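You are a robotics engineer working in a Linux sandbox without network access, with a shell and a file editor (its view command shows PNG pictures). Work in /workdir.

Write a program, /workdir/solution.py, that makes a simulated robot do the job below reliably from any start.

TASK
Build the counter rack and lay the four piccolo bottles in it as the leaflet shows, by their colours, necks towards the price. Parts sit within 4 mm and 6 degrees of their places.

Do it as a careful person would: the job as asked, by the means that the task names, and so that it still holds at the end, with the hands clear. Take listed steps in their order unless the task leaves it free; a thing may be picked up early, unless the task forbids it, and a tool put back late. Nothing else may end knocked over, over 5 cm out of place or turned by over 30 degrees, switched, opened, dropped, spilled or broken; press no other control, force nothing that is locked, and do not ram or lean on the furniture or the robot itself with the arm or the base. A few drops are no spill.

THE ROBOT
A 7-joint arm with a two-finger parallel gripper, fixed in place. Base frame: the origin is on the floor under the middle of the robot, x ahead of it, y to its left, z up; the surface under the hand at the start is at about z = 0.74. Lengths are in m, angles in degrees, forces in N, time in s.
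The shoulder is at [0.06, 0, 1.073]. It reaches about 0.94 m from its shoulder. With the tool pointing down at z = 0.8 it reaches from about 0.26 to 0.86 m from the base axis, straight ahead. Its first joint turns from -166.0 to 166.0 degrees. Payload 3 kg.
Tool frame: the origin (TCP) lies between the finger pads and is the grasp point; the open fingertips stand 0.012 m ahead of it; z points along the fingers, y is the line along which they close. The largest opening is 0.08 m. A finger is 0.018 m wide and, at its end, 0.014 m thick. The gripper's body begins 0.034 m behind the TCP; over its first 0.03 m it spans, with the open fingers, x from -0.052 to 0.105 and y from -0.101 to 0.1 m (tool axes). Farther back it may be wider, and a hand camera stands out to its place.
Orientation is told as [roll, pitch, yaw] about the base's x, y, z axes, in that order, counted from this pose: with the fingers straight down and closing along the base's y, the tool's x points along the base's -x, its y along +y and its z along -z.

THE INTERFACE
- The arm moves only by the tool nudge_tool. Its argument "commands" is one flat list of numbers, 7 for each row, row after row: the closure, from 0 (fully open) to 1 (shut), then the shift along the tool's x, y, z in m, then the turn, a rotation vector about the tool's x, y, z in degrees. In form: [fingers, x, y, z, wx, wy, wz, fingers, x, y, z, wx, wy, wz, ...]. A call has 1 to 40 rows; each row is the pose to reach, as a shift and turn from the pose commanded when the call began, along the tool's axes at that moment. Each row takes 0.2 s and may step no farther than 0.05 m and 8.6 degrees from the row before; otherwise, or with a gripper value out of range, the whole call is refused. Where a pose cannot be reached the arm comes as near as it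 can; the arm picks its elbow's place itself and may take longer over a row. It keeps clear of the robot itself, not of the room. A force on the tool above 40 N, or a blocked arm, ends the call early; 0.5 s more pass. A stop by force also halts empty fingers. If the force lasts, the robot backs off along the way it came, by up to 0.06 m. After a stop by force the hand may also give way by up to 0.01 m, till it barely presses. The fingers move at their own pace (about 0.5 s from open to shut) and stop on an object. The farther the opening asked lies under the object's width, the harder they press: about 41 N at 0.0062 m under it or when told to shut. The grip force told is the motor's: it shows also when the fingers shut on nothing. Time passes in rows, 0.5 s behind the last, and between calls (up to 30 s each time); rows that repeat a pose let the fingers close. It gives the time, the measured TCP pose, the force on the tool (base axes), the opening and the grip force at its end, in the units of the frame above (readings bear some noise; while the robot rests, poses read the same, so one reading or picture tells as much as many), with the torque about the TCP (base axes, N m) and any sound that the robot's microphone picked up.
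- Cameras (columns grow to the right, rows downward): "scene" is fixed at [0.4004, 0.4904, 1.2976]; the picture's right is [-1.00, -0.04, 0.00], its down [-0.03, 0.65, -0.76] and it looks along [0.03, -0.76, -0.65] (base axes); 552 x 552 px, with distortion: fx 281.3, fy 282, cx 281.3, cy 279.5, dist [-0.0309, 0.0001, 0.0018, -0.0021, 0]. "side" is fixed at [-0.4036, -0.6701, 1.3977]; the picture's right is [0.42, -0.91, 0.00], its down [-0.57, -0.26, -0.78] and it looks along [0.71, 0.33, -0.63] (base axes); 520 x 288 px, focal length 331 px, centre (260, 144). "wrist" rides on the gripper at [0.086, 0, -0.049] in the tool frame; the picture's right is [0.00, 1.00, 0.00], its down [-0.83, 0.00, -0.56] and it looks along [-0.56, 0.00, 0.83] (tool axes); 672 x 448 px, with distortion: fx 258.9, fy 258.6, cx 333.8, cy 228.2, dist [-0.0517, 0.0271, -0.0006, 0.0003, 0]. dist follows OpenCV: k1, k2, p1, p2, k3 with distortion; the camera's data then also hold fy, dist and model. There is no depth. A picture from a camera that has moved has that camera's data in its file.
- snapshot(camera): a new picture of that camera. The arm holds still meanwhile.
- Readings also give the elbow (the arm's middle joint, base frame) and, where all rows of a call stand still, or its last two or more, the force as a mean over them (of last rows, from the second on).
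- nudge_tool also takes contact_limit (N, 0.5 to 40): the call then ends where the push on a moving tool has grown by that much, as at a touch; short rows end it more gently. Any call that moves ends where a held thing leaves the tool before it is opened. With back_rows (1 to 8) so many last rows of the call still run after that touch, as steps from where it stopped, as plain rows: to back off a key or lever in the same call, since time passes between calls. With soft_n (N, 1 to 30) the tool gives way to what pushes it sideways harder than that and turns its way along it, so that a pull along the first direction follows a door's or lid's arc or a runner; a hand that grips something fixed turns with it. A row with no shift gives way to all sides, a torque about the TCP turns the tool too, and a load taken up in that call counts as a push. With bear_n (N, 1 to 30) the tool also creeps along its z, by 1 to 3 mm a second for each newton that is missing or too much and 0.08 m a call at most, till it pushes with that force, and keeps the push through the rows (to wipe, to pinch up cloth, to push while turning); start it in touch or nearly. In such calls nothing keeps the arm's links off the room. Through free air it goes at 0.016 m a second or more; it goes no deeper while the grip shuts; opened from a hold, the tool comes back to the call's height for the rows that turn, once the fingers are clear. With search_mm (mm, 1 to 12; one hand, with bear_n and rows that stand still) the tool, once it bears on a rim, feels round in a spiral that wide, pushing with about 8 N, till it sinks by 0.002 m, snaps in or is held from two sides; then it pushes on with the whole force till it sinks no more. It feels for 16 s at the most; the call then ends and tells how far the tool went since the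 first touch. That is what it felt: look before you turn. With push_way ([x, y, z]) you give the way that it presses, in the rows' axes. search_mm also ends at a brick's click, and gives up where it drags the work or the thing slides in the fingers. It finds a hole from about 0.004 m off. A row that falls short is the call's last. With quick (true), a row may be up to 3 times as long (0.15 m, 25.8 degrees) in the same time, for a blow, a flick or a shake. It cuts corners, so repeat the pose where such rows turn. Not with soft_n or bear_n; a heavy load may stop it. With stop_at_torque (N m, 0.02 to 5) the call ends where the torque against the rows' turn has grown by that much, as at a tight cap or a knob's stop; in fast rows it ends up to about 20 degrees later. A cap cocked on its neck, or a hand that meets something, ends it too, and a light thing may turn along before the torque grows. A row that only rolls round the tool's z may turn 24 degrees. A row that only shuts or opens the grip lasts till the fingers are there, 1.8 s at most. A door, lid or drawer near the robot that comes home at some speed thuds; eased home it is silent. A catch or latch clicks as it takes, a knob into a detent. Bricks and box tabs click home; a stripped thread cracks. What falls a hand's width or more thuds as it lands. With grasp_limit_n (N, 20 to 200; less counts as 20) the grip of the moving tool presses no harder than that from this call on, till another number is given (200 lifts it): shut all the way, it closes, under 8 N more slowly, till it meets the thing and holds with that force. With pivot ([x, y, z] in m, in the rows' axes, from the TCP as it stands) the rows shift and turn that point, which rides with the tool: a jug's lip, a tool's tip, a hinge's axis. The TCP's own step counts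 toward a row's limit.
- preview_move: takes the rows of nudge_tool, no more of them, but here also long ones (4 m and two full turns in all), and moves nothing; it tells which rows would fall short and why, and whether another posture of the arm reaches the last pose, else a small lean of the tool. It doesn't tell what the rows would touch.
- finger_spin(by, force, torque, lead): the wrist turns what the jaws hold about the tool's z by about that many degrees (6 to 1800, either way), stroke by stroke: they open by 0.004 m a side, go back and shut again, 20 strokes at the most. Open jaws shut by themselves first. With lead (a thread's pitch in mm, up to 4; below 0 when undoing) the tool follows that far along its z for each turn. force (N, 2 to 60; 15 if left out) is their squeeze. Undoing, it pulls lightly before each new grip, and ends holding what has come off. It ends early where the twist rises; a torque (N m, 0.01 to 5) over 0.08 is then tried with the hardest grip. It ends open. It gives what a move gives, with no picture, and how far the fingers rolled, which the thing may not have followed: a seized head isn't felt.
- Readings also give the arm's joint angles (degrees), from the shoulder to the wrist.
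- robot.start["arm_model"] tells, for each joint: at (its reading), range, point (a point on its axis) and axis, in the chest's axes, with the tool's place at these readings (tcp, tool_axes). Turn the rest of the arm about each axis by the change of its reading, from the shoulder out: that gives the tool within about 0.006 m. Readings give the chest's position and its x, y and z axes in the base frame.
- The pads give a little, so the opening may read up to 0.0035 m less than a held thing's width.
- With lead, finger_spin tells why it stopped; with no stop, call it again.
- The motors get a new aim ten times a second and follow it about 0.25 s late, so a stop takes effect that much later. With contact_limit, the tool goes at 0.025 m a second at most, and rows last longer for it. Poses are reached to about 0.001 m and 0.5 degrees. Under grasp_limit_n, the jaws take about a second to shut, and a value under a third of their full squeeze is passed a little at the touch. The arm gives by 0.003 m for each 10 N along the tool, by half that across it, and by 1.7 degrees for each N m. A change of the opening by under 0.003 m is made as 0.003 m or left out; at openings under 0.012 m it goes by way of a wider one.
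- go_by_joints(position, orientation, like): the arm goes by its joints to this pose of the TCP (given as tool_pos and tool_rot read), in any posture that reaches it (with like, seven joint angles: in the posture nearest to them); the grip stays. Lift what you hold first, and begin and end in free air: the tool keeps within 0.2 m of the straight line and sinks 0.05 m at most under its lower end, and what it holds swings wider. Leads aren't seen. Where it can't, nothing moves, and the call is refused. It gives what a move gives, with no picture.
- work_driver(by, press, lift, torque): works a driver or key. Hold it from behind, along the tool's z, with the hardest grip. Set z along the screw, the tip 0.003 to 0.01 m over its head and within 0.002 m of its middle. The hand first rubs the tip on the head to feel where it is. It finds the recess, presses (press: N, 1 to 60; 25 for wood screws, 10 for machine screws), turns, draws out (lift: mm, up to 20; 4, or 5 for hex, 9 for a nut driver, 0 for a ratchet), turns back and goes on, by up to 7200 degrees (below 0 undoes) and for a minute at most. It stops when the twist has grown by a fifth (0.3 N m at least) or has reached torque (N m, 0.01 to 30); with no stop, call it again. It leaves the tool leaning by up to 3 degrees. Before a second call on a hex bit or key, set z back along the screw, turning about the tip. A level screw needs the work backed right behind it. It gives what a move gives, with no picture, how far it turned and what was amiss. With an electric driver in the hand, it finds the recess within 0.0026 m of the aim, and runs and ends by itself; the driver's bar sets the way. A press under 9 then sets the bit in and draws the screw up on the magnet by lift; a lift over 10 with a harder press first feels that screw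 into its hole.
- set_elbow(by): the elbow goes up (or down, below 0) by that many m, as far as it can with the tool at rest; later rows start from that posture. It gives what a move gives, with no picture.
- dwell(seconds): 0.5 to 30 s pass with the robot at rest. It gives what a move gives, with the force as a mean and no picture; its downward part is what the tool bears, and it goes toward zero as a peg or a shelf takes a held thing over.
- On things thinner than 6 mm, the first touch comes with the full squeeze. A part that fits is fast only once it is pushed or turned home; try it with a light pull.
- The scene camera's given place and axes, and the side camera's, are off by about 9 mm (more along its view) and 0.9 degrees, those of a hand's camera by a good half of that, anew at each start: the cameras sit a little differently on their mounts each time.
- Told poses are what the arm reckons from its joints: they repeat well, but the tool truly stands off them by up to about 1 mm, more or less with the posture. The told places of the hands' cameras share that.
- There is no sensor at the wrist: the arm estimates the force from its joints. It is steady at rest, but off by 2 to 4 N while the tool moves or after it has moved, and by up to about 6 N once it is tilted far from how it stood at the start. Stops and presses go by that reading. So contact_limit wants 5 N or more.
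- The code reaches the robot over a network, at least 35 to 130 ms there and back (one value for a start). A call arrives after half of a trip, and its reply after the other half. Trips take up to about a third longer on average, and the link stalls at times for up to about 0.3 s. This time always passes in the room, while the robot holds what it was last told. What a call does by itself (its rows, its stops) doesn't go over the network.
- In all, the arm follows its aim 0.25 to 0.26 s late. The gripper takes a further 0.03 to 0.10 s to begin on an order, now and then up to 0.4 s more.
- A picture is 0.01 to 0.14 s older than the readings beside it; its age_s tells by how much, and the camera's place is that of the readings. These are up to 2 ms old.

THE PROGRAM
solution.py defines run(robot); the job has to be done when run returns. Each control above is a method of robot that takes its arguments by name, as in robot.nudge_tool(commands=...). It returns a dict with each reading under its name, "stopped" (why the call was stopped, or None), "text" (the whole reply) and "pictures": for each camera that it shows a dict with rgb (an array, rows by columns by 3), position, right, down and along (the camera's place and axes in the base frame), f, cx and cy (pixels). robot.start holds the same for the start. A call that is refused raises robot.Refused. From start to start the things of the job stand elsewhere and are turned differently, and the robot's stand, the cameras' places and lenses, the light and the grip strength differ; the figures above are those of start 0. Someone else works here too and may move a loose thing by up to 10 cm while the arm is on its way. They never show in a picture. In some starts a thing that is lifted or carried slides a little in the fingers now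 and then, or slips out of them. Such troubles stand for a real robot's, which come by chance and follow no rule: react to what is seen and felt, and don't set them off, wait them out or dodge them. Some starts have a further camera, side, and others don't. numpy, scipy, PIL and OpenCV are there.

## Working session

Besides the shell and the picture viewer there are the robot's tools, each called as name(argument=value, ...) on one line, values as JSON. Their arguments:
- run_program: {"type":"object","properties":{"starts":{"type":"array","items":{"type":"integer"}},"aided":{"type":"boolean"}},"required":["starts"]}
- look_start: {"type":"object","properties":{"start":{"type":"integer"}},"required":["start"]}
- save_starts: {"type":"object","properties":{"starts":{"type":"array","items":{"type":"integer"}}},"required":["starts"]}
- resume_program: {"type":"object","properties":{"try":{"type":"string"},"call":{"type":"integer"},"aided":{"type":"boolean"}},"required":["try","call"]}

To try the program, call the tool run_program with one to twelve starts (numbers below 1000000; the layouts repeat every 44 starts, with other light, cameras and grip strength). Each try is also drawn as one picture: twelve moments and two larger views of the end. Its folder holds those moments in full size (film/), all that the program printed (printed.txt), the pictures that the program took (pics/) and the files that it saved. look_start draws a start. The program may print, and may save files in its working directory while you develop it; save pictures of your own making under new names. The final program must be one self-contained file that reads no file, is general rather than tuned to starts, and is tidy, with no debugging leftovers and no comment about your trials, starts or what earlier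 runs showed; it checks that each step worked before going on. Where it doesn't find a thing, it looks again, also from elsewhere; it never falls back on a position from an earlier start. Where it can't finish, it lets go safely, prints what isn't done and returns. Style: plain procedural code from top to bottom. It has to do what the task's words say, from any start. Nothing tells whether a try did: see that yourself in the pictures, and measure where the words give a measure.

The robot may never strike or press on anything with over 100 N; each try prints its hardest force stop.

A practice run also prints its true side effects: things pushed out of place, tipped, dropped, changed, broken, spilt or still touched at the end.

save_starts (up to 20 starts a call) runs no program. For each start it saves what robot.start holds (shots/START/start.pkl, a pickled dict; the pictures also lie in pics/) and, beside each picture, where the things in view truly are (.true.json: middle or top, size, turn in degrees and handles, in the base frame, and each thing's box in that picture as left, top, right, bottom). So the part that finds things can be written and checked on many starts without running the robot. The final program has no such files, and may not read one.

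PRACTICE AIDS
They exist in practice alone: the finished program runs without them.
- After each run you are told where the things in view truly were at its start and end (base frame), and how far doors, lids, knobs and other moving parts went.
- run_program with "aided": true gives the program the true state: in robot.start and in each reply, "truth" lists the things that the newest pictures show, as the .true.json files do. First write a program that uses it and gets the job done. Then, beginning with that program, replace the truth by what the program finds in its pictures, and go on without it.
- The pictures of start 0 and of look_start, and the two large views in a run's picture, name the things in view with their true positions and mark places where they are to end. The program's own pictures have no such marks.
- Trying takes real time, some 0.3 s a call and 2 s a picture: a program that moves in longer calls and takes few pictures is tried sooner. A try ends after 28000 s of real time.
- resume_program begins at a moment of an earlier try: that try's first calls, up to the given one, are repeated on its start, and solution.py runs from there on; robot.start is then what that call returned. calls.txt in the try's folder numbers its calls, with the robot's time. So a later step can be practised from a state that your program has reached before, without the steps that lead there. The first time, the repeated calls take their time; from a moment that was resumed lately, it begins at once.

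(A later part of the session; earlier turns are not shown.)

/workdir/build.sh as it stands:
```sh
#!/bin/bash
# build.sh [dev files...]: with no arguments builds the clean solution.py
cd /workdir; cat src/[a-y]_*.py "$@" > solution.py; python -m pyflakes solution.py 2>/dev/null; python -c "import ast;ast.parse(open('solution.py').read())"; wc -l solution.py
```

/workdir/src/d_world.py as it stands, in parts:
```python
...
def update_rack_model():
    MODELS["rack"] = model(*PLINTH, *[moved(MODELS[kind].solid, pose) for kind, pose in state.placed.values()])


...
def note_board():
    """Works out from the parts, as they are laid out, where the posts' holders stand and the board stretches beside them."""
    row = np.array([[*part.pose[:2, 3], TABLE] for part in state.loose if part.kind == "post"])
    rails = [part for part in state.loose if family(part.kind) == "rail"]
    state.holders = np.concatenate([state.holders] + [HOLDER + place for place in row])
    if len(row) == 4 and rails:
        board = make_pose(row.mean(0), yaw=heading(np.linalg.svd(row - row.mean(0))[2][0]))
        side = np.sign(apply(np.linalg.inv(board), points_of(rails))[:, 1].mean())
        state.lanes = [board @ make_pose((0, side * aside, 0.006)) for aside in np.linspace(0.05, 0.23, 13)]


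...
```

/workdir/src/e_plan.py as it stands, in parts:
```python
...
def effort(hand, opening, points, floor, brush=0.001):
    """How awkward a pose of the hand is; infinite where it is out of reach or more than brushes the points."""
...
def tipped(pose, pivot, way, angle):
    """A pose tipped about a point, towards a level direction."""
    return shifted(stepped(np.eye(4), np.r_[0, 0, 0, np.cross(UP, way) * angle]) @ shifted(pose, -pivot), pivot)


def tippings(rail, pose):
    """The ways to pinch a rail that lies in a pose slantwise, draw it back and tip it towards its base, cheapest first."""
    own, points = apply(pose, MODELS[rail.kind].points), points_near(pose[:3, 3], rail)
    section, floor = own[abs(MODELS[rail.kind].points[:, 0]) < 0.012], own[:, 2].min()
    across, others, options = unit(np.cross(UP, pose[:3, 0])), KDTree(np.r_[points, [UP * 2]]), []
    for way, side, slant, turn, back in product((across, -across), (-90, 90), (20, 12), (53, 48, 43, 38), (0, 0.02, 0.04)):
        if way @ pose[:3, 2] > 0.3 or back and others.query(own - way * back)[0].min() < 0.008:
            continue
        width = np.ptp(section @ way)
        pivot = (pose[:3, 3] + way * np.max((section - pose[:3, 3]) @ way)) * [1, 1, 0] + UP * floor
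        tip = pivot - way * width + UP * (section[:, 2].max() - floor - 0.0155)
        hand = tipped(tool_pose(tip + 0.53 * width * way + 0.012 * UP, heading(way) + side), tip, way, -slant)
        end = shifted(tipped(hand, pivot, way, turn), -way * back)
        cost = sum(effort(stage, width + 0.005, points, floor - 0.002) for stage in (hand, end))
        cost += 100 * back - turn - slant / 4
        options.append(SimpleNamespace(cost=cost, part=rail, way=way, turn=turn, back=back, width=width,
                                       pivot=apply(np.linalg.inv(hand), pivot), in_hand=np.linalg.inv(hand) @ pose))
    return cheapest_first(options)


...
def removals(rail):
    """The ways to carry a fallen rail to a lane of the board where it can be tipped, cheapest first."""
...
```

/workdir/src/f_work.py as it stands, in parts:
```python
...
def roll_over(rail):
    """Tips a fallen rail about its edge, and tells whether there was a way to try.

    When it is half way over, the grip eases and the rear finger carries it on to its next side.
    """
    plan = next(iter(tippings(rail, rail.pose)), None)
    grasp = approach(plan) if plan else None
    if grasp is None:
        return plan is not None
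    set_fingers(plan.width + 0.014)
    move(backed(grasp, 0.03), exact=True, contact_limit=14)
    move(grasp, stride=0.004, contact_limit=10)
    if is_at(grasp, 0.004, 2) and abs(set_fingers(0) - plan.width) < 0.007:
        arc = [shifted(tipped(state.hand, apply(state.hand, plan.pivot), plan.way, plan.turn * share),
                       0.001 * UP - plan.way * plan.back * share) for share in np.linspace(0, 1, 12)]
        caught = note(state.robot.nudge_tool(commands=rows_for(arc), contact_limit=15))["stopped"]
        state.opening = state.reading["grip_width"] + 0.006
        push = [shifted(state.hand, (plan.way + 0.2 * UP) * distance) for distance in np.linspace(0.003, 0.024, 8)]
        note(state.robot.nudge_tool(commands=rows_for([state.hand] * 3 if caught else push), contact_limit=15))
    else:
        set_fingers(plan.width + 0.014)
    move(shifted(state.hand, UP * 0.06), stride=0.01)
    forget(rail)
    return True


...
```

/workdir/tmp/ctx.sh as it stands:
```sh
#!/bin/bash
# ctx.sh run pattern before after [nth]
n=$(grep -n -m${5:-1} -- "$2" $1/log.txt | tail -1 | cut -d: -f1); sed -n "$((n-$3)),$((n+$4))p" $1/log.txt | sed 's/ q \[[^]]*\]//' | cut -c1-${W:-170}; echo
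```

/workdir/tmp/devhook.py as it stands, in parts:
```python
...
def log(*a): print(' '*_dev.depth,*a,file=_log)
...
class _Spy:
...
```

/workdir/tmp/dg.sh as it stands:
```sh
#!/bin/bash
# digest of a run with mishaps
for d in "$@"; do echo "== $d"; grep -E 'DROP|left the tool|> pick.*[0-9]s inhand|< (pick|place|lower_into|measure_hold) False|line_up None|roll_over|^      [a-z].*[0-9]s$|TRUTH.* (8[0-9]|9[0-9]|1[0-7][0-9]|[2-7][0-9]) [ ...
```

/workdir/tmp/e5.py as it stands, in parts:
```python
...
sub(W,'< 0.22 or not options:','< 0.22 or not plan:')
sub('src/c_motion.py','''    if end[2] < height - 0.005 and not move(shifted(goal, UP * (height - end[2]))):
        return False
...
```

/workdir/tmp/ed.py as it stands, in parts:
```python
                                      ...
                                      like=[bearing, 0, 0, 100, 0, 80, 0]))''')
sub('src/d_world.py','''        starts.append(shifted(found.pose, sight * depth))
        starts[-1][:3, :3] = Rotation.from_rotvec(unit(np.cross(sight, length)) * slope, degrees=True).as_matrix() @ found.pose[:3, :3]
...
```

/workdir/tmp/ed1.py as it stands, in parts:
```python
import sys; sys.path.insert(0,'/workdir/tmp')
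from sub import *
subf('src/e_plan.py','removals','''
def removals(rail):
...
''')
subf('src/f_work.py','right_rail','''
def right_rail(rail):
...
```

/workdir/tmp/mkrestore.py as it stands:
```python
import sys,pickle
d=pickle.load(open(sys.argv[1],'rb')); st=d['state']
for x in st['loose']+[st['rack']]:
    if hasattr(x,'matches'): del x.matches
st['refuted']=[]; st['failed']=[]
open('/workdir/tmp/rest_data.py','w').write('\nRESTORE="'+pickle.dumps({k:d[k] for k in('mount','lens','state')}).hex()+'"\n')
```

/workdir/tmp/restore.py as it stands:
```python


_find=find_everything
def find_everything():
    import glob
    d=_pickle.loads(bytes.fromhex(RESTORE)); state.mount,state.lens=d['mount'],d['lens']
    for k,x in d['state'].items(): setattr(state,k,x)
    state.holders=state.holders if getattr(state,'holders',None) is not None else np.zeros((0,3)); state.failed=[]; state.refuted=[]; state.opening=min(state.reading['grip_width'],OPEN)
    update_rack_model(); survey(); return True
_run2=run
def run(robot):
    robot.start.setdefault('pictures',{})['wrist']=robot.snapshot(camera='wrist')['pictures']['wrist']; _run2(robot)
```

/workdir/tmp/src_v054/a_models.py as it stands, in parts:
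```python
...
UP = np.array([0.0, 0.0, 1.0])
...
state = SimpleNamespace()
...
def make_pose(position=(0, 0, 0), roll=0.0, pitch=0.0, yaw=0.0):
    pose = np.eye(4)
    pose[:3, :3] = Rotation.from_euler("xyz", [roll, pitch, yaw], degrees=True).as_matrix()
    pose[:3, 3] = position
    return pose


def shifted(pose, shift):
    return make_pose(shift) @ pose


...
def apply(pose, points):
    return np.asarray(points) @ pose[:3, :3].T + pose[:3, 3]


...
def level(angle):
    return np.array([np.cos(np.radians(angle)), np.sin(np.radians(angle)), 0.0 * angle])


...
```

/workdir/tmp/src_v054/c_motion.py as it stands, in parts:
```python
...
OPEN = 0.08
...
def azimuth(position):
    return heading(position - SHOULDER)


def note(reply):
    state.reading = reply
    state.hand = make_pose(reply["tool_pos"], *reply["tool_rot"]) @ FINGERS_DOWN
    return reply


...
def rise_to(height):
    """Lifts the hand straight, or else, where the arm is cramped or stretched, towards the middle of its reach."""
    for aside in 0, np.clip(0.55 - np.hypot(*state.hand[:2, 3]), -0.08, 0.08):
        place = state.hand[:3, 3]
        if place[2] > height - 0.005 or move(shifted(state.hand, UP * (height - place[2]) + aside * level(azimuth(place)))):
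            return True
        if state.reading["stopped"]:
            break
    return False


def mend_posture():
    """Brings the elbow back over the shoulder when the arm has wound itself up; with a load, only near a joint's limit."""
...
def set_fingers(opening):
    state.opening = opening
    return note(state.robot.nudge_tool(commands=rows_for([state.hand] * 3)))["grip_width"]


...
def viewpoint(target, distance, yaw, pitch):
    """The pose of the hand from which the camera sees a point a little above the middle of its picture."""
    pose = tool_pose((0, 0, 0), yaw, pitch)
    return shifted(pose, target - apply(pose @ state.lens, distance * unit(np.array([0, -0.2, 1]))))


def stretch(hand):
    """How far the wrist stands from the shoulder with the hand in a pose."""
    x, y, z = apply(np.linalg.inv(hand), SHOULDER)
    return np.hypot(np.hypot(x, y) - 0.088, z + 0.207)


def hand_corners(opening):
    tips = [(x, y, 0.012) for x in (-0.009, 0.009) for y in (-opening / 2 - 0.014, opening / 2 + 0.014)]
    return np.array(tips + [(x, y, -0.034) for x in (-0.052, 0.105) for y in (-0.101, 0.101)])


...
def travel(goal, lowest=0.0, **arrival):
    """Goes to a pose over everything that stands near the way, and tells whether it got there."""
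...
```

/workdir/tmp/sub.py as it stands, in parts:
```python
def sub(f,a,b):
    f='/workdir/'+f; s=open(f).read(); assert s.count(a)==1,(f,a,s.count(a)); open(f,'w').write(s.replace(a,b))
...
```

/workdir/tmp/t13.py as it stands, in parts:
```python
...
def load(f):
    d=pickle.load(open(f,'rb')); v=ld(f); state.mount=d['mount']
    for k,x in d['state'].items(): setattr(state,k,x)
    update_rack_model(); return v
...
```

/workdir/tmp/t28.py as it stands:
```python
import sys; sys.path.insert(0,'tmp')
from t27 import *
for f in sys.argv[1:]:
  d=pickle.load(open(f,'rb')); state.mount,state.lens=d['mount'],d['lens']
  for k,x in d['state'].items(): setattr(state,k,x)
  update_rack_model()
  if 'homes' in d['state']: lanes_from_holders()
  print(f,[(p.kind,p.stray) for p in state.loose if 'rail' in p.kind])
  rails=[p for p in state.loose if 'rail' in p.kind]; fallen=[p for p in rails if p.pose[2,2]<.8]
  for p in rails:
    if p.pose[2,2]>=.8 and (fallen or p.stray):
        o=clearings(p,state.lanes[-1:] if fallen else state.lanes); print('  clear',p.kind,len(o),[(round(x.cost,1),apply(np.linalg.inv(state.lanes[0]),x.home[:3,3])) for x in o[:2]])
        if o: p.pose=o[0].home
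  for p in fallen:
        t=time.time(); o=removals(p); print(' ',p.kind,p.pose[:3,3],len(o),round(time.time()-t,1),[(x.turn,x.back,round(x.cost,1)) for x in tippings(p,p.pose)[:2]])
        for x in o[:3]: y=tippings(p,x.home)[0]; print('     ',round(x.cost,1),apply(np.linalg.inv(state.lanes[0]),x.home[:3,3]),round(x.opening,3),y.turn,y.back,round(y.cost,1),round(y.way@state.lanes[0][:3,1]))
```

```bash
cd /workdir; for s in 200 202 205; do W=230 tmp/ctx.sh runs/057_start$s "40 N" 7 3; done; N=45 tmp/dg.sh runs/057_start205 | tail -42
```

```text
   [321] pic 74
   < best_fit tall rail(619.0 104.1 762.5 | 90.3 -0.0 139.4) m+0.16/365  
   [322] t 535.6 3  [0.6502, 0.1411, 0.8438] [-19.9, 0.0, -40.6] F [-0.5, 0.3, -0.2] w 0.0525  
   [323] t 538.1 3 {'contact_limit': 14} [0.6399, 0.1295, 0.8032] [-19.9, 0.0, -40.6] F [-0.4, -0.5, 1.0] w 0.0525  
   [324] t 539.0 2 {'contact_limit': 14} [0.6407, 0.1291, 0.8023] [-19.2, -0.2, -40.6] F [-0.1, 0.0, 0.9] w 0.0525  
   [325] t 540.0 2 {'contact_limit': 14} [0.6405, 0.1298, 0.8025] [-19.6, -0.5, -40.6] F [-1.0, -0.2, -0.8] w 0.0525  
   [326] t 542.3 9 {'contact_limit': 10} [0.6337, 0.1212, 0.7753] [-19.6, -0.5, -40.6] F [-1.5, 0.2, -0.4] w 0.0525  
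   [327] t 543.7 3  [0.6329, 0.1213, 0.7743] [-19.5, 0.1, -40.7] F [0.1, 0.7, 0.2] w 0.0 STOP stopped in row 2: the force on the tool passed its limit at 40 N (the readings are from after the stop); the commanded pose is now the m
   [328] t 545.1 3  [0.633, 0.1215, 0.7746] [-19.4, 0.1, -40.6] F [0.0, 0.8, -0.2] w 0.052  
   [329] t 547.2 8  [0.6325, 0.1213, 0.8347] [-19.4, 0.1, -40.6] F [-0.6, 1.9, 0.1] w 0.052  
  < roll_over True cpu0.3 

    < measure_hold True  (-60.0 19.7 1.9 | -89.7 0.5 -179.6)
   < pick True cpu0.3 
   > put_back
    [312] t 501.4 4  [0.5514, 0.3234, 0.9115] [-8.7, -20.7, 128.7] F [0.6, -0.9, -1.1] w 0.0402  
    [313] t 503.6 7  [0.6498, 0.1359, 0.9104] [-0.3, 0.4, 132.7] F [0.1, -1.0, -1.2] w 0.0402  
    [314] t 505.0 4  [0.6501, 0.1358, 0.7916] [-0.3, 0.4, 132.7] F [0.8, -1.1, -0.5] w 0.0402  
    > lower_into (650.0 135.6 761.5 | -179.7 -0.5 -47.2)
     [315] t 508.0 12 {'contact_limit': 10} [0.6493, 0.1346, 0.7608] [0.0, 0.2, 132.7] F [0.9, 0.3, -1.1] w 0.0382 STOP stopped in row 12: the force on the tool passed its limit at 40 N (the readings are from after the stop); the 
    < lower_into True cpu0.0 
    [316] t 509.4 3  [0.6493, 0.1346, 0.7608] [0.0, 0.2, 132.7] F [1.0, 0.5, -1.2] w 0.0562  
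    [317] t 511.0 5  [0.6489, 0.1349, 0.8363] [0.0, 0.2, 132.7] F [0.2, -0.2, -2.5] w 0.0562  

    [269] t 446.1 9  [0.368, -0.2037, 1.0494] [-1.3, 0.1, -93.7] F [-0.8, -0.3, -1.0] w 0.0795  
    [270] t 455.3 7 {'contact_limit': 14} [0.3684, -0.2025, 0.8384] [-1.3, 0.2, -93.7] F [-3.4, -0.7, 0.2] w 0.0795  
    [271] pic 64
    < best_fit tall rail(386.0 -204.0 761.5 | 88.9 -0.1 -93.8) m+0.26/237  
    [272] t 456.9 3  [0.3683, -0.2025, 0.8384] [-1.3, 0.2, -93.7] F [-3.3, -0.7, 0.1] w 0.0557  
    [273] t 459.0 2 {'contact_limit': 14} [0.368, -0.2023, 0.8029] [-1.3, 0.2, -93.7] F [-0.4, 0.5, 0.0] w 0.0557  
    [274] t 460.0 2 {'contact_limit': 14} [0.368, -0.2022, 0.803] [-0.9, -0.1, -93.7] F [-0.4, 0.0, -0.3] w 0.0557  
    [275] t 462.4 9 {'contact_limit': 12} [0.3672, -0.2038, 0.7649] [-0.9, -0.1, -93.7] F [-2.2, 0.0, -0.7] w 0.0557 STOP stopped in row 9: the force on the tool passed its limit at 40 N (the readings are from after the stop); the
    [276] pic 65
    < best_fit tall rail(386.4 -203.9 762.3 | 89.4 -0.1 -93.6) m+0.09/156  
    [277] t 463.9 3  [0.3673, -0.2038, 0.7649] [-0.9, -0.1, -93.7] F [-2.0, 1.4, -0.4] w 0.0378  

      post(593.2 -206.5 799.5 | -179.9 -0.0 111.3) m+0.11/104s
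 > pick plan -2.1 #2 o0.036000000000000004 post(593.2 -206.5 799.5 | -179.9 -0.0 111.3) m+0.11/104s inhand(0.0 0.0 17.0 | 0.0
 > pick plan -0.5 #4 o0.036000000000000004 post(583.9 -265.9 799.1 | -0.3 0.3 -0.1) m+0.14/112s inhand(0.0 -0.0 17.0 | -180.0
 DROP 6 0.044 0.22
 DROP 7 0.025 0.16
  TRUTH tall cradle rail [0.367, -0.202, 0.762] -94.0 90 56
      tall rail(385.6 -203.8 762.0 | 88.8 0.4 -93.6) m+0.24/410s
 < best_plan None  
    [275] the force on the tool passed its limit at 40 N (the readings are from after the stop); the commanded pose is now th
   > put_back
     [288] search
    < lower_into False 
   < put_back None 
  TRUTH tall cradle rail [0.41, -0.272, 0.762] 81.0 90 28
      tall rail(391.2 -269.6 759.9 | 90.0 0.1 81.2) m+0.30/104s
 < best_plan None  
  > roll_over tall rail(391.2 -269.6 759.9 | 90.0 0.1 81.2) m+0.30/104s
  < roll_over True 
  TRUTH tall cradle rail [0.407, -0.272, 0.762] 81.0 90 3
      tall rail(388.6 -269.2 760.8 | 89.1 0.0 81.0) m+0.23/460s
 < best_plan None  
  > roll_over tall rail(388.6 -269.2 760.8 | 89.1 0.0 81.0) m+0.23/460s
  < roll_over True 
  TRUTH tall cradle rail [0.365, -0.265, 0.762] 82.0 90 32
      tall rail(346.2 -263.0 761.9 | 87.4 -0.1 82.2) m+0.22/477s
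 < best_plan None  
  > roll_over tall rail(346.2 -263.0 761.9 | 87.4 -0.1 82.2) m+0.22/477s
  < roll_over True 
  TRUTH tall cradle rail [0.337, -0.261, 0.763] 83.0 106 28
      tall rail(319.7 -259.5 765.7 | 95.7 -0.8 83.0) m+0.07/466s
 < best_plan None  
  > roll_over tall rail(319.7 -259.5 765.7 | 95.7 -0.8 83.0) m+0.07/466s
  < roll_over True 
      tall rail(319.4 -259.6 768.2 | 100.4 -1.1 83.1) m+0.10/434s
 < best_plan None  
  > roll_over tall rail(319.4 -259.6 768.2 | 100.4 -1.1 83.1) m+0.10/434s
  < roll_over True 
 [421] the arm was blocked (arm near the robot's body); the commanded pose is now the measured one 
  [423] the arm was blocked (arm near the robot's body); the commanded pose is now the measured one 
  TRUTH tall cradle rail [0.368, -0.265, 0.762] 83.0 90 3
  [425] the arm was blocked (arm near the robot's body); the commanded pose is now the measured one 
  [427] the arm was blocked (arm near the robot's body); the commanded pose is now the measured one 
```

```bash
cd /workdir; n=$(grep -n "> roll_over" runs/057_start205/log.txt | head -1 | cut -d: -f1); sed -n "$n,\$p" runs/057_start205/log.txt | grep -v "best_fit\|pic " | sed -E 's/ F \[[^]]*\]//; s/\(the readings.*//; s/; the commanded.*//' | cut -c1-190 | awk 'NR<=15 || (NR>=26 && NR<=45)'; echo ...; grep -E "^ *\[4(0[5-9]|1[0-9]|2[0-9]|3[0-9])\] t" runs/057_start205/log.txt | sed -E 's/ F \[[^]]*\]//; s/\(the readings.*//; s/; the commanded.*//' | cut -c1-200
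```

```text
  > roll_over tall rail(391.2 -269.6 759.9 | 90.0 0.1 81.2) m+0.30/104s
   [302] t 524.1 13  [0.4398, -0.2768, 1.0504] [-19.7, 0.1, -98.8] w 0.0801 q [-22, -1, -11, 121, -8, 79, 69]  
   [303] t 533.2 7 {'contact_limit': 14} [0.4387, -0.2769, 0.8418] [-20.2, 0.4, -98.8] w 0.0801 q [-22, 19, -11, 130, -6, 51, 69]  
   [305] t 534.8 3  [0.4386, -0.277, 0.842] [-20.3, 0.1, -98.8] w 0.0521 q [-22, 19, -12, 130, -6, 51, 70]  
   [306] t 537.2 3 {'contact_limit': 14} [0.4244, -0.2741, 0.8017] [-19.9, -0.1, -98.8] w 0.0521 q [-22, 22, -12, 132, -6, 44, 70]  
   [307] t 539.6 9 {'contact_limit': 10} [0.4145, -0.2731, 0.7744] [-20.3, 0.1, -98.8] w 0.0521 q [-23, 26, -12, 133, -5, 40, 69]  
   [308] t 541.0 3  [0.4145, -0.273, 0.7753] [-20.0, 0.0, -98.8] w 0.0386 q [-23, 26, -12, 133, -5, 40, 69]  
   [309] t 543.9 12 {'contact_limit': 15} [0.3856, -0.2685, 0.7842] [32.7, -0.3, -98.9] w 0.0386 q [-96, 38, 44, 160, -1, -30, 36]  
   [310] t 546.1 8 {'contact_limit': 15} [0.3622, -0.2654, 0.7887] [32.9, 0.2, -98.9] w 0.0445 q [-102, 37, 45, 164, -5, -30, 36]  
   [311] t 548.3 8  [0.3622, -0.2648, 0.8485] [32.8, 0.2, -98.9] w 0.0445 q [-120, 25, 63, 168, -12, -20, 47]  
  < roll_over True cpu0.4 
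 < right_rail True cpu3.8 
 [312] t 551.4 4  [0.3621, -0.2643, 0.9497] [32.8, 0.2, -98.9] w 0.0445 q [-138, 45, 107, 149, 111, -29, -61]  
 [313] t 552.8 3  [0.3622, -0.2642, 0.9497] [32.6, -0.2, -98.9] w 0.0795 q [-138, 44, 107, 149, 111, -29, -60]  
 > inspect_rack
  > check_place 4 [view, view]
  < check_place True cpu0.5 
  > check_place 5 [view, view]
  < check_place True cpu0.5 
  > check_place 6 [view, view]
  < check_place True cpu0.5 
  > check_place 7 [view, view]
  < check_place False cpu0.2 
 < inspect_rack True cpu2.4 
 > survey [ 0.36 -0.26  0.85]
  [325] t 573.1 4  [0.5206, -0.0269, 1.0837] [0.2, 12.0, 5.3] w 0.0795 q [-24, -9, 20, 124, 1, 76, -10]  
  [326] t 575.5 9  [0.399, -0.2915, 1.0832] [-0.3, 20.0, -36.2] w 0.0795 q [-44, -5, 4, 120, -1, 85, -4]  
  [328] t 578.2 5  [0.4574, -0.1847, 1.0841] [0.0, 19.9, -22.1] w 0.0795 q [-36, -7, 11, 122, 0, 85, -3]  
  [330] t 581.6 7  [0.3161, -0.3799, 1.0822] [-0.1, 20.0, -50.4] w 0.0795 q [-49, -4, -6, 118, -2, 85, -4]  
 < survey None cpu18.3 
      tall rail(388.6 -269.2 760.8 | 89.1 0.0 81.0) m+0.23/460s
      green bottle(442.7 424.6 773.0 | 89.7 0.1 -4.7) m+0.24/97
      pink bottle(368.7 430.9 773.7 | 90.1 -0.1 -4.8) m+0.19/104
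 < best_plan None  
 > draw_clear []
...
  [405] t 777.8 7  [0.2991, -0.3739, 1.0833] [-0.1, 20.2, -51.3] w 0.0798 q [-39, -6, -17, 121, -3, 85, -3]  
   [407] t 796.8 11  [0.3678, -0.265, 1.0494] [-19.8, -0.2, -97.0] w 0.0798 q [-35, -13, -1, 134, -10, 76, 65]  
   [408] t 805.6 6 {'contact_limit': 14} [0.3674, -0.2651, 0.8512] [-20.2, 0.0, -97.0] w 0.0798 q [-35, 9, -3, 143, -13, 47, 70]  
   [410] t 806.9 2 {'contact_limit': 14} [0.3736, -0.2649, 0.8473] [-24.1, -0.9, -96.7] w 0.0798 q [-34, 12, -2, 140, -15, 51, 73]  
   [412] t 808.4 3  [0.3736, -0.265, 0.8473] [-24.1, -0.8, -96.7] w 0.0549 q [-34, 12, -2, 140, -15, 51, 73]  
   [413] t 811.0 3 {'contact_limit': 14} [0.3546, -0.2622, 0.805] [-24.6, -0.6, -96.7] w 0.0549 q [-37, 16, 0, 142, -18, 45, 75]  
   [414] t 812.0 2 {'contact_limit': 14} [0.356, -0.2634, 0.8064] [-25.0, -0.4, -97.2] w 0.0549 q [-38, 16, 0, 141, -18, 46, 75]  
   [415] t 813.0 2 {'contact_limit': 14} [0.3551, -0.2636, 0.8051] [-24.8, -1.0, -96.7] w 0.0549 q [-37, 16, -1, 142, -19, 45, 75]  
   [416] t 815.3 9 {'contact_limit': 10} [0.343, -0.2616, 0.7789] [-25.1, -0.9, -97.0] w 0.0549 q [-37, 20, -2, 142, -20, 41, 76]  
   [417] t 817.1 3  [0.343, -0.2616, 0.7788] [-25.1, -0.8, -97.0] w 0.0375 q [-37, 20, -2, 142, -20, 41, 76]  
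   [418] t 820.1 12 {'contact_limit': 15} [0.3489, -0.2625, 0.7907] [28.2, -0.5, -97.5] w 0.0375 q [-95, 29, 37, 165, -14, -26, 46]  
   [419] t 822.2 8 {'contact_limit': 15} [0.3256, -0.2604, 0.7951] [28.2, -0.4, -97.5] w 0.0434 q [-100, 28, 38, 167, -18, -26, 46]  
   [420] t 824.6 7  [0.3259, -0.2603, 0.8554] [28.1, -0.5, -97.5] w 0.0434 q [-122, 15, 52, 166, -59, -16, 84]  
 [421] t 825.3 4  [0.3259, -0.2604, 0.8553] [28.2, -0.4, -97.5] w 0.0434 q [-122, 15, 52, 166, -59, -16, 84] STOP stopped in row 1: the arm was blocked (arm near the robot's body)
 [422] t 826.7 3  [0.3259, -0.2602, 0.8554] [28.2, -0.4, -97.5] w 0.0801 q [-122, 15, 52, 166, -59, -16, 84]  
  [423] t 827.4 5  [0.3261, -0.2604, 0.8553] [28.2, -0.4, -97.5] w 0.0801 q [-122, 15, 51, 166, -60, -16, 85] STOP stopped in row 1: the arm was blocked (arm near the robot's body)
  [425] t 828.2 5  [0.326, -0.2604, 0.8553] [28.2, -0.4, -97.5] w 0.0801 q [-122, 15, 51, 166, -60, -16, 85] STOP stopped in row 1: the arm was blocked (arm near the robot's body)
  [427] t 829.1 7  [0.326, -0.2604, 0.8553] [28.2, -0.4, -97.5] w 0.0801 q [-122, 15, 51, 166, -60, -16, 85] STOP stopped in row 1: the arm was blocked (arm near the robot's body)
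  [429] t 832.0 7  [0.3269, -0.2594, 0.8564] [28.2, -0.4, -97.4] w 0.0801 q [-122, 15, 52, 166, -61, -16, 86] STOP stopped in row 1: the arm was blocked (arm near the robot's body)
  [431] t 835.0 7  [0.3278, -0.2587, 0.8598] [28.2, -0.4, -97.4] w 0.0801 q [-124, 15, 53, 165, -65, -15, 90] STOP stopped in row 1: the arm was blocked (arm near the robot's body)
  [433] t 865.9 7  [0.3292, -0.2553, 0.863] [27.9, 0.1, -97.3] w 0.0801 q [-128, 15, 56, 164, -72, -13, 97] STOP stopped in row 1: the arm was blocked (arm near the robot's body)
  [435] t 879.6 7  [0.3291, -0.2555, 0.8642] [27.9, 0.1, -97.4] w 0.0801 q [-129, 16, 58, 164, -73, -13, 98]  
  [436] t 880.3 7  [0.3291, -0.2555, 0.8642] [27.9, 0.1, -97.4] w 0.0801 q [-129, 16, 58, 164, -73, -13, 98]  
  [437] t 881.1 7  [0.3291, -0.2555, 0.8642] [27.9, 0.1, -97.4] w 0.0801 q [-129, 16, 58, 164, -73, -13, 98]  
  [438] t 881.9 8  [0.3291, -0.2555, 0.8642] [27.9, 0.1, -97.4] w 0.0801 q [-129, 16, 58, 164, -73, -13, 98]  
  [439] t 882.8 8  [0.3291, -0.2555, 0.8642] [27.9, 0.1, -97.4] w 0.0801 q [-129, 16, 58, 164, -73, -13, 98]  
```

```bash
cd /workdir; for r in runs/05[1-7]_*; do awk -v r=$r '/> roll_over/{k=$3; p=$0; sub(/.*\| /,"",p); split(p,a," "); s=a[1]; arc=""; n=0} /12 \{.contact_limit.: 15/{x=$0; sub(/.*15\} \[[^]]*\] \[/,"",x); split(x,b,","); arc=b[1]; if ($0~/STOP/) arc=arc "STOP"} /< roll_over True/{want=1} want && /^      (low|tall) rail/ && $1==k {q=$0; sub(/.*\| /,"",q); split(q,c," "); print r,k,s,"end tilt",arc,"->",c[1]; want=0}' $r/log.txt; done; grep -E "TRUTH.*rail" runs/057_start199/log.txt runs/057_start204/log.txt; grep -A60 "DROP 7" runs/057_start199/log.txt | grep -E "pic" | head -8 | tr '\n' ' ';  grep -A60 "DROP 6" runs/057_start204/log.txt | grep -E "pic" | head -8 | tr '\n' ' '
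```

```text
runs/051_start183 low 89.7 end tilt 22.1 -> 80.1
runs/051_start183 low 80.1 end tilt 33.0 -> -3.3
runs/052_start191 tall 87.4 end tilt  -> 89.4
runs/052_start191 tall 89.4 end tilt -31.7 -> 82.8
runs/052_start191 tall 82.8 end tilt  -> 94.0
runs/052_start192 low 89.7 end tilt  -> 96.8
runs/052_start192 tall 90.5 end tilt  -> 90.4
runs/052_start192 tall 90.4 end tilt  -> 91.5
runs/052_start192 tall 91.5 end tilt  -> 90.8
runs/052_start192 tall 90.8 end tilt  -> 91.9
runs/052_start192 tall 91.9 end tilt  -> 91.3
runs/052_start192 tall 91.3 end tilt  -> 90.6
runs/052_start193 tall 88.2 end tilt  -> 3.0
runs/052_start194 low 88.9 end tilt -6.8STOP -> 91.1
runs/052_start194 low 91.1 end tilt -1.3STOP -> 103.5
runs/052_start194 low 103.5 end tilt 14.9STOP -> 90.0
runs/052_start194 low 90.0 end tilt 4.9STOP -> 85.0
runs/052_start194 low 85.0 end tilt 6.3STOP -> 105.0
runs/052_start194 low 105.0 end tilt -7.6STOP -> 88.7
runs/052_start194 low 88.7 end tilt 0.4STOP -> 95.2
runs/052_start194 low 95.2 end tilt 1.8STOP -> 87.0
runs/053_start194 low 88.5 end tilt -26.5 -> -2.0
runs/054_start197 low 90.6 end tilt  -> 91.8
runs/054_start197 low 90.9 end tilt 17.9 -> 82.6
runs/054_start197 low 82.6 end tilt  -> 82.4
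runs/054_start197 low 82.4 end tilt  -> 91.2
runs/055_start197 low 90.5 end tilt  -> 89.2
runs/055_start197 low 90.4 end tilt 33.0 -> 1.1
runs/057_start199 low 89.3 end tilt 32.6 -> -2.4
runs/057_start200 tall 90.8 end tilt  -> 93.5
runs/057_start200 tall 93.5 end tilt 35.6 -> 91.6
runs/057_start200 tall 91.6 end tilt 34.6 -> -2.3
runs/057_start202 tall 89.8 end tilt 32.4 -> -2.9
runs/057_start205 tall 90.0 end tilt 32.7 -> 89.1
runs/057_start205 tall 89.1 end tilt  -> 87.4
runs/057_start205 tall 87.4 end tilt  -> 95.7
runs/057_start205 tall 95.7 end tilt  -> 100.4
runs/057_start205 tall 100.4 end tilt 28.2 -> 90.0
runs/057_start205 tall 90.0 end tilt 32.6 -> 89.9
runs/057_start205 tall 89.9 end tilt 32.9 -> 89.4
runs/057_start205 tall 89.4 end tilt 32.3 -> -2.5
runs/057_start199/log.txt:  TRUTH low cradle rail [0.553, 0.323, 0.762] -49.0 90 138
runs/057_start199/log.txt:  TRUTH tall cradle rail [0.517, 0.107, 0.768] -47.0 0 50
runs/057_start199/log.txt:  TRUTH low cradle rail [0.638, 0.218, 0.762] 133.0 90 24
runs/057_start199/log.txt:  TRUTH low cradle rail [0.633, 0.214, 0.762] 132.0 0 6
runs/057_start199/log.txt:  TRUTH low cradle rail [0.445, 0.409, 0.849] -115.0 0 21
runs/057_start199/log.txt:  TRUTH low cradle rail [0.442, 0.411, 0.849] -115.0 3 4
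runs/057_start199/log.txt:  TRUTH tall cradle rail [0.482, 0.299, 0.808] -57.0 149 175
runs/057_start204/log.txt:  TRUTH low cradle rail [0.651, -0.075, 0.798] -91.0 31 185
runs/057_start204/log.txt:  TRUTH low cradle rail [0.639, -0.074, 0.797] -100.0 37 12
  [370] pic 86   [372] pic 87   [375] pic 88   [377] pic 89   [379] pic 90   [381] pic 91   [383] pic 92   [205] pic 47   [207] pic 48   [210] pic 49   [212] pic 50   [214] pic 51 
```

```bash
cd /workdir; export OMP_NUM_THREADS=1; python - <<'E'
import sys; sys.path.insert(0,'/workdir/tmp')
from sub import *
sub('src/d_world.py','make_pose((0, side * aside, 0.006))','make_pose((0, side * aside, 0.009))')
sub('src/e_plan.py','''    for way, side, slant, turn, back in product((across, -across), (-90, 90), (20, 12), (53, 48, 43, 38), (0, 0.02, 0.04)):
''','''    for way, side, slant, turn, back in product((across, -across), (-90, 90), (20, 12), range(43, 64, 5), (0, 0.02, 0.04)):
''')
sub('src/e_plan.py','''        cost += 100 * back - turn - slant / 4
''','''        cost += 100 * back - turn - slant / 4 + 200 * max(0.27 - stretch(shifted(end, 0.1 * UP)), 0)
''')
sub('src/c_motion.py','''        if state.reading["stopped"]:
            break
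    return False
''','''        if "force" in (state.reading["stopped"] or ""):
            break
    return False
''')
E
python tmp/t28.py runs/052_start194/052.pkl runs/056_start200/080.pkl runs/056_start205/063.pkl runs/056_start199/060.pkl runs/057_start205/064.pkl | sed 's/np.float64//g'
grep -ho "STOP [^(;]*" runs/0[45]*/log.txt | sed -E 's/row [0-9]+/row N/; s/[0-9.]+ N/x N/; s/[0-9]+\.[0-9]+/x/g' | sort | uniq -c | sort -rn | head
cat > tmp/esc.py <<'E'


def run(robot):
    state.robot = _Spy(robot); state.opening=OPEN; state.held=None; state.loose=[]; state.rack=None
    note(robot.start); log('start',stretch(state.hand))
    log(rise_to(0.95)); set_fingers(OPEN); mend_posture(); log(travel(viewpoint(np.array([.48,.04,.82]),.24,5,12)))
E
./build.sh tmp/devhook.py tmp/esc.py
```

```text
runs/052_start194/052.pkl [('low rail', True), ('tall rail', False)]
  clear tall rail 120 [((1.5), array([ 0.  , -0.18,  0.  ])), ((1.8), array([ 0.  , -0.18,  0.  ]))]
  low rail [ 0.568 -0.01   0.785] 12 2.8 [(48, 0, (-45.3)), (43, 0, (-40.8))]
      -46.1 [ 0.    -0.013  0.013] 0.044 53 0 -50.0 -1
      -45.8 [-0.    -0.028  0.013] 0.044 53 0.02 -49.1 -1
      -43.6 [ 0.    -0.043  0.013] 0.044 53 0.02 -46.9 -1
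runs/056_start200/080.pkl [('tall rail', True)]
  tall rail [0.469 0.333 0.79 ] 18 1.5 []
      -44.4 [ 0.    -0.139  0.013] 0.056 53 0 -51.4 -1
      -44.3 [ 0.    -0.124  0.013] 0.056 53 0 -51.4 -1
      -44.3 [ 0.    -0.109  0.013] 0.056 53 0 -51.4 -1
runs/056_start205/063.pkl [('tall rail', False), ('low rail', True)]
  clear tall rail 116 [((1.5), array([0.  , 0.18, 0.  ])), ((1.9), array([0.  , 0.18, 0.  ]))]
  low rail [ 0.515 -0.108  0.789] 12 5.2 [(48, 0, (-37.3)), (43, 0, (-33.6))]
      -44.4 [-0.     0.     0.026] 0.027 53 0 -50.9 1
      -44.2 [-0.     0.     0.026] 0.027 53 0 -50.9 1
      -44.0 [-0.     0.015  0.026] 0.036 53 0 -49.4 1
runs/056_start199/060.pkl [('low rail', True), ('tall rail', False)]
  clear tall rail 116 [((1.6), array([-0.  ,  0.18,  0.  ])), ((2.0), array([-0.  ,  0.18,  0.  ]))]
  low rail [0.493 0.349 0.795] 10 3.3 []
      -41.8 [0.    0.028 0.013] 0.044 53 0.02 -49.0 1
      -40.1 [0.    0.013 0.013] 0.044 53 0 -49.5 1
      -38.5 [-0.     0.002  0.013] 0.044 48 0 -45.4 -1
runs/057_start205/064.pkl [('tall rail', True)]
  tall rail [ 0.386 -0.204  0.762] 18 2.3 [(48, 0, (-42.8)), (48, 0, (-42.0))]
      -49.0 [ 0.    -0.109  0.013] 0.056 53 0 -51.1 -1
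      -48.9 [ 0.    -0.034  0.013] 0.056 53 0 -51.0 -1
      -48.2 [ 0.    -0.124  0.013] 0.056 53 0 -50.3 -1
    274 STOP stopped in row N: the force on the tool changed by as much as was asked
     12 STOP stopped in row N: the held thing left the tool
     11 STOP stopped in row N: the force on the tool passed its limit at x N 
      7 STOP stopped in row N: the arm was blocked 
      3 STOP stopped in row N: it sank and bears again, or is held from two sides
1515 solution.py
```

resume_program(try="057_start205", call=420)

```text
start 205: the program crashed; ended at 835 s after 5 calls; force stops 1, the hardest at 40 N; side effects: none; picture: runs/058_start205/film.png
truly, at the start (base frame, m): rack plinth middle [0.483, 0.04, 0.767], turned -164.0 degrees; rack post middle [0.593, -0.206, 0.798], turned -99.0 degrees; rack post middle [0.584, -0.265, 0.798], turned -99.0 degrees; rack post middle [0.575, -0.325, 0.798], turned -99.0 degrees; rack post middle [0.565, -0.384, 0.798], turned -99.0 degrees; low cradle rail middle [0.49, -0.281, 0.762], turned -99.0 degrees; tall cradle rail middle [0.393, -0.251, 0.768], turned -93.0 degrees; piccolo bottle middle [0.443, 0.425, 0.775], turned -5.0 degrees; piccolo bottle middle [0.369, 0.431, 0.775], turned -5.0 degrees; piccolo bottle middle [0.517, 0.419, 0.775], turned -5.0 degrees; piccolo bottle middle [0.59, 0.413, 0.775], turned -5.0 degrees; parts board middle [0.481, -0.28, 0.754], turned -99.0 degrees
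truly, at the end (base frame, m): rack plinth middle [0.483, 0.04, 0.767], turned -164.0 degrees; rack post middle [0.595, 0.014, 0.807], turned -107.0 degrees; rack post middle [0.563, 0.122, 0.807], turned -26.0 degrees; rack post middle [0.403, -0.042, 0.807], turned -66.0 degrees; rack post middle [0.371, 0.067, 0.807], turned -61.0 degrees; low cradle rail middle [0.499, -0.014, 0.849], turned -164.0 degrees; tall cradle rail middle [0.368, -0.265, 0.762], turned 83.0 degrees; piccolo bottle middle [0.443, 0.425, 0.775], turned -5.0 degrees; piccolo bottle middle [0.369, 0.431, 0.775], turned -5.0 degrees; piccolo bottle middle [0.446, 0.025, 0.796], turned -164.0 degrees; piccolo bottle middle [0.523, 0.048, 0.796], turned -164.0 degrees; parts board middle [0.48, -0.28, 0.754], turned -99.0 degrees
Traceback (most recent call last):
  File "solution.py", line 1515, in run
    log(rise_to(0.95)); set_fingers(OPEN); mend_posture(); log(travel(viewpoint(np.array([.48,.04,.82]),.24,5,12)))
                                                                      ~~~~~~~~~^^^^^^^^^^^^^^^^^^^^^^^^^^^^^^^^^^
  File "solution.py", line 515, in viewpoint
    return shifted(pose, target - apply(pose @ state.lens, distance * unit(np.array([0, -0.2, 1]))))
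                                               ^^^^^^^^^^
AttributeError: 'types.SimpleNamespace' object has no attribute 'lens'
```

```bash
cd /workdir; sed -E 's/ F \[[^]]*\]//' runs/058_start205/log.txt | cut -c1-260
```

```text
 start 0.22403479665880324
 [1] t 825.3 4  [0.3258, -0.2604, 0.8552] [28.1, -0.4, -97.4] w 0.0801 q [-122, 15, 52, 166, -59, -16, 84] STOP stopped in row 1: the arm was blocked (arm near the robot's body); the commanded pose is now the measured one 
 [2] t 826.9 5  [0.3826, -0.3162, 0.9508] [28.1, -0.4, -97.5] w 0.0801 q [-155, 40, 94, 154, -58, 20, 85]  
 True
 [3] t 828.1 3  [0.3826, -0.3161, 0.9507] [28.1, -0.4, -97.5] w 0.0801 q [-155, 40, 94, 154, -58, 20, 85]  
 [4] t 829.6 5  [0.3827, -0.3156, 1.0994] [28.1, -0.4, -97.5] w 0.0801 q [-163, 58, 119, 147, -47, 49, 84]  
 [5] t 834.6 0 {'position': [0.39284628044321807, -0.3849309028149449, 1.15], 'orientation': [0, 0, -44.41692545733841], 'like': [-44.41692545733841, 0, 0, 100, 0, 80, 0]} [0.3929, -0.3849, 1.1503] [-0.3, 0.1, -44.5] w 0.0801 q [-54, -9, 5, 117, 0, 72, -5]  
```

```bash
cd /workdir; export OMP_NUM_THREADS=1; grep -l "passed its limit" runs/0[45]*/log.txt | tr '\n' ' '; cat > tmp/t29.py <<'E'
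import sys; sys.path.insert(0,'tmp')
from t27 import *
d=pickle.load(open(sys.argv[1],'rb')); state.mount,state.lens=d['mount'],d['lens']
for k,x in d['state'].items(): setattr(state,k,x)
update_rack_model()
rail=[p for p in state.loose if 'rail' in p.kind and p.pose[2,2]<.8][0]
o=removals(rail)[0]; pose=o.home; y=tippings(rail,pose)[0]; hand=pose@np.linalg.inv(y.in_hand); pivot=apply(hand,y.pivot)
print(pose[:3,3],pivot,hand[:3,3],y.width)
for turn in 53,58,63:
    end=tipped(hand,pivot,y.way,turn); print(turn,end[:3,3],apply(end,hand_corners(y.width+.005))[:,2],-end[:3,2]@level(azimuth(end[:3,3])),stretch(end))
E
python tmp/t29.py runs/057_start205/064.pkl;python tmp/t29.py runs/056_start200/080.pkl
```

```text
runs/046_start150/log.txt runs/048_start156/log.txt runs/052_start190/log.txt runs/052_start192/log.txt runs/057_start200/log.txt runs/057_start202/log.txt runs/057_start205/log.txt [ 0.422 -0.27   0.759] [ 0.422 -0.27   0.746] [ 0.445 -0.274  0.771] 0.038000000000000034
53 [ 0.416 -0.269  0.779] [0.75  0.789 0.75  0.789 0.753 0.863 0.753 0.863] -0.4807784466207577 0.3127905211997457
58 [ 0.413 -0.269  0.779] [0.747 0.791 0.747 0.791 0.743 0.868 0.743 0.868] -0.5425877643708238 0.3089613599587755
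63 [ 0.411 -0.268  0.778] [0.745 0.793 0.745 0.793 0.734 0.872 0.734 0.872] -0.6000760173812919 0.30649908947441595
[0.607 0.062 0.759] [0.607 0.062 0.746] [0.622 0.079 0.771] 0.03800000000000009
53 [0.603 0.057 0.779] [0.75  0.789 0.75  0.789 0.753 0.863 0.753 0.863] -0.39774773351310255 0.4130671516919921
58 [0.601 0.055 0.779] [0.747 0.791 0.747 0.791 0.743 0.868 0.743 0.868] -0.44808819970722136 0.4081365937098972
63 [0.599 0.053 0.778] [0.745 0.793 0.745 0.793 0.734 0.872 0.734 0.872] -0.4946972585346679 0.40449716107798867
```

```bash
cd /workdir; export OMP_NUM_THREADS=1; python - <<'E'
import sys; sys.path.insert(0,'/workdir/tmp')
from sub import *
sub('src/e_plan.py','range(43, 64, 5)','(60, 54, 48, 42)')
sub('src/e_plan.py','''        end = shifted(tipped(hand, pivot, way, turn), -way * back)
        cost = sum(effort(stage, width + 0.005, points, floor - 0.002) for stage in (hand, end))
        cost += 100 * back - turn - slant / 4 + 200 * max(0.27 - stretch(shifted(end, 0.1 * UP)), 0)
        options.append(SimpleNamespace(cost=cost, part=rail, way=way, turn=turn, back=back, width=width,
''','''        end = tipped(hand, pivot, way, turn)
        shift = UP * np.clip(floor + 0.001 - apply(end, hand_corners(width))[:, 2].min(), 0, 0.008) - way * back
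        cost = sum(effort(stage, width + 0.005, points, floor - 0.002) for stage in (hand, shifted(end, shift)))
        cost += 100 * back - turn - slant / 4 + 200 * max(0.27 - stretch(shifted(end, shift + 0.1 * UP)), 0)
        options.append(SimpleNamespace(cost=cost, part=rail, way=way, turn=turn, shift=shift, width=width,
''')
sub('src/f_work.py','''                       0.001 * UP - plan.way * plan.back * share) for share in np.linspace(0, 1, 12)]''','''                       0.001 * UP + plan.shift * share) for share in np.linspace(0, 1, 12)]''')
E
sed -i 's/x\.back/x.shift/g; s/y\.back/y.shift/g' tmp/t28.py; python tmp/t28.py runs/052_start194/052.pkl runs/056_start200/080.pkl runs/056_start199/060.pkl runs/057_start205/064.pkl | sed 's/np.float64//g'; grep -B1 -m1 "pic 64$" runs/057_start205/log.txt | cut -c1-80;  grep -B14 -m1 "pic 64$" runs/057_start205/log.txt | grep -E "pic|\] t" | cut -c1-60; grep -B32 -m1 "> roll_over" runs/057_start200/log.txt | grep -E "pic|\] t" | cut -c1-60
```

```text
runs/052_start194/052.pkl [('low rail', True), ('tall rail', False)]
  clear tall rail 120 [((1.5), array([ 0.  , -0.18,  0.  ])), ((1.8), array([ 0.  , -0.18,  0.  ]))]
  low rail [ 0.568 -0.01   0.785] 12 2.6 [(48, array([0., 0., 0.]), (-45.3)), (42, array([0., 0., 0.]), (-39.9))]
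      -46.6 [ 0.    -0.013  0.013] 0.044 54 [0.    0.    0.002] -50.5 -1
      -46.4 [-0.    -0.028  0.013] 0.044 54 [0.02  0.002 0.002] -49.7 -1
      -44.2 [ 0.    -0.043  0.013] 0.044 54 [0.02  0.002 0.002] -47.5 -1
runs/056_start200/080.pkl [('tall rail', True)]
  tall rail [0.469 0.333 0.79 ] 18 1.5 []
      -50.7 [ 0.    -0.139  0.013] 0.056 60 [0.    0.    0.007] -57.7 -1
      -50.6 [ 0.    -0.124  0.013] 0.056 60 [0.    0.    0.007] -57.7 -1
      -50.6 [ 0.    -0.109  0.013] 0.056 60 [0.    0.    0.007] -57.7 -1
runs/056_start199/060.pkl [('low rail', True), ('tall rail', False)]
  clear tall rail 116 [((1.6), array([-0.  ,  0.18,  0.  ])), ((2.0), array([-0.  ,  0.18,  0.  ]))]
  low rail [0.493 0.349 0.795] 11 3.2 []
      -42.4 [0.    0.028 0.013] 0.044 54 [0.015 0.014 0.002] -49.6 1
      -40.6 [0.    0.013 0.013] 0.044 54 [0.    0.    0.002] -50.0 1
      -39.1 [0.    0.043 0.013] 0.044 54 [0.015 0.014 0.002] -46.2 1
runs/057_start205/064.pkl [('tall rail', True)]
  tall rail [ 0.386 -0.204  0.762] 18 2.7 [(48, array([0., 0., 0.]), (-42.8)), (48, array([0., 0., 0.]), (-42.0))]
      -55.2 [ 0.    -0.034  0.013] 0.056 60 [0.    0.    0.007] -57.3 -1
      -54.4 [-0.    -0.049  0.013] 0.056 60 [0.    0.    0.007] -56.4 -1
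      -54.3 [ 0.    -0.109  0.013] 0.056 60 [0.    0.    0.007] -56.4 -1
    [270] t 455.3 7 {'contact_limit': 14} [0.3684, -0.2025, 0.8384] [-1.3, 0.2, 
    [271] pic 64
   > pick opt
    [269] t 446.1 9  [0.368, -0.2037, 1.0494] [-1.3, 0.1, -9
    [270] t 455.3 7 {'contact_limit': 14} [0.3684, -0.2025, 
    [271] pic 64
 [307] t 492.8 3  [0.6021, 0.0935, 0.8899] [6.0, 0.6, -40.7]
 [308] t 493.9 3  [0.6023, 0.0936, 0.9491] [6.0, 0.5, -40.7]
 [309] t 495.1 3  [0.6024, 0.0936, 0.949] [6.1, 0.5, -40.7] 
  [310] t 496.6 5  [0.6022, 0.0933, 1.1003] [6.1, 0.5, -40.8
  [311] t 497.8 3  [0.5419, 0.0941, 1.1499] [6.1, 0.4, -40.8
  [312] t 500.1 0 {'position': [0.541989211391296, 0.0935291
  [313] t 501.7 5  [0.6444, 0.1009, 1.083] [-0.4, 20.1, 8.8]
  [314] pic 71
  [315] t 504.6 5  [0.6015, 0.2542, 1.0848] [0.1, 19.8, 22.4
  [316] pic 72
  [317] t 508.2 9  [0.6523, -0.0582, 1.084] [-0.1, 20.1, -4.
  [318] pic 73
```

```bash
cd /workdir; grep -B30 -m1 "pic 64$" runs/057_start205/log.txt | grep -E "pic|\] t" | cut -c1-60; python tmp/mkrestore.py runs/057_start205/064.pkl; cat >> tmp/rest_data.py <<'E'
E
sed -i 's/    update_rack_model(); survey(); return True/    state.lanes=[shifted(l,UP*(0.749-l[2,3])) for l in state.lanes]; update_rack_model(); survey(); return True/' tmp/restore.py; ./build.sh tmp/devhook.py tmp/restore.py tmp/rest_data.py
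```

```text
  [264] pic 61
  [265] t 419.3 5  [0.4886, -0.1077, 1.0826] [-0.5, 20.0, -1
  [266] pic 62
  [267] t 422.8 8  [0.3813, -0.3257, 1.0822] [0.5, 20.2, -40
  [268] pic 63
   > pick opt
    [269] t 446.1 9  [0.368, -0.2037, 1.0494] [-1.3, 0.1, -9
    [270] t 455.3 7 {'contact_limit': 14} [0.3684, -0.2025, 
    [271] pic 64
1524 solution.py
```

resume_program(try="057_start205", call=269, aided=true)

```text
start 205: the program ran to its end; ended at 698 s after 143 calls; force stops 0; side effects: none; picture: runs/059_start205/film.png
truly, at the start (base frame, m): rack plinth middle [0.483, 0.04, 0.767], turned -164.0 degrees; rack post middle [0.593, -0.206, 0.798], turned -99.0 degrees; rack post middle [0.584, -0.265, 0.798], turned -99.0 degrees; rack post middle [0.575, -0.325, 0.798], turned -99.0 degrees; rack post middle [0.565, -0.384, 0.798], turned -99.0 degrees; low cradle rail middle [0.49, -0.281, 0.762], turned -99.0 degrees; tall cradle rail middle [0.393, -0.251, 0.768], turned -93.0 degrees; piccolo bottle middle [0.443, 0.425, 0.775], turned -5.0 degrees; piccolo bottle middle [0.369, 0.431, 0.775], turned -5.0 degrees; piccolo bottle middle [0.517, 0.419, 0.775], turned -5.0 degrees; piccolo bottle middle [0.59, 0.413, 0.775], turned -5.0 degrees; parts board middle [0.481, -0.28, 0.754], turned -99.0 degrees
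truly, at the end (base frame, m): rack plinth middle [0.483, 0.04, 0.767], turned -164.0 degrees; rack post middle [0.595, 0.014, 0.807], turned -107.0 degrees; rack post middle [0.563, 0.122, 0.807], turned -26.0 degrees; rack post middle [0.403, -0.042, 0.807], turned -66.0 degrees; rack post middle [0.371, 0.067, 0.807], turned -61.0 degrees; low cradle rail middle [0.499, -0.014, 0.849], turned -164.0 degrees; tall cradle rail middle [0.467, 0.095, 0.855], turned -164.0 degrees; piccolo bottle middle [0.446, 0.024, 0.876], turned -164.0 degrees; piccolo bottle middle [0.523, 0.048, 0.876], turned -164.0 degrees; piccolo bottle middle [0.446, 0.025, 0.796], turned -164.0 degrees; piccolo bottle middle [0.523, 0.048, 0.796], turned -164.0 degrees; leaflet middle [0.797, 0.11, 0.873], turned -91.0 degrees; parts board middle [0.481, -0.28, 0.754], turned -99.0 degrees
placed 10 pics 31 cpu 21 err 1 0 1 1 1 0 1 0 1 1
```

```bash
cd /workdir; python tmp/mkrestore.py runs/057_start200/074.pkl; ./build.sh tmp/devhook.py tmp/restore.py tmp/rest_data.py
```

```text
1524 solution.py
```

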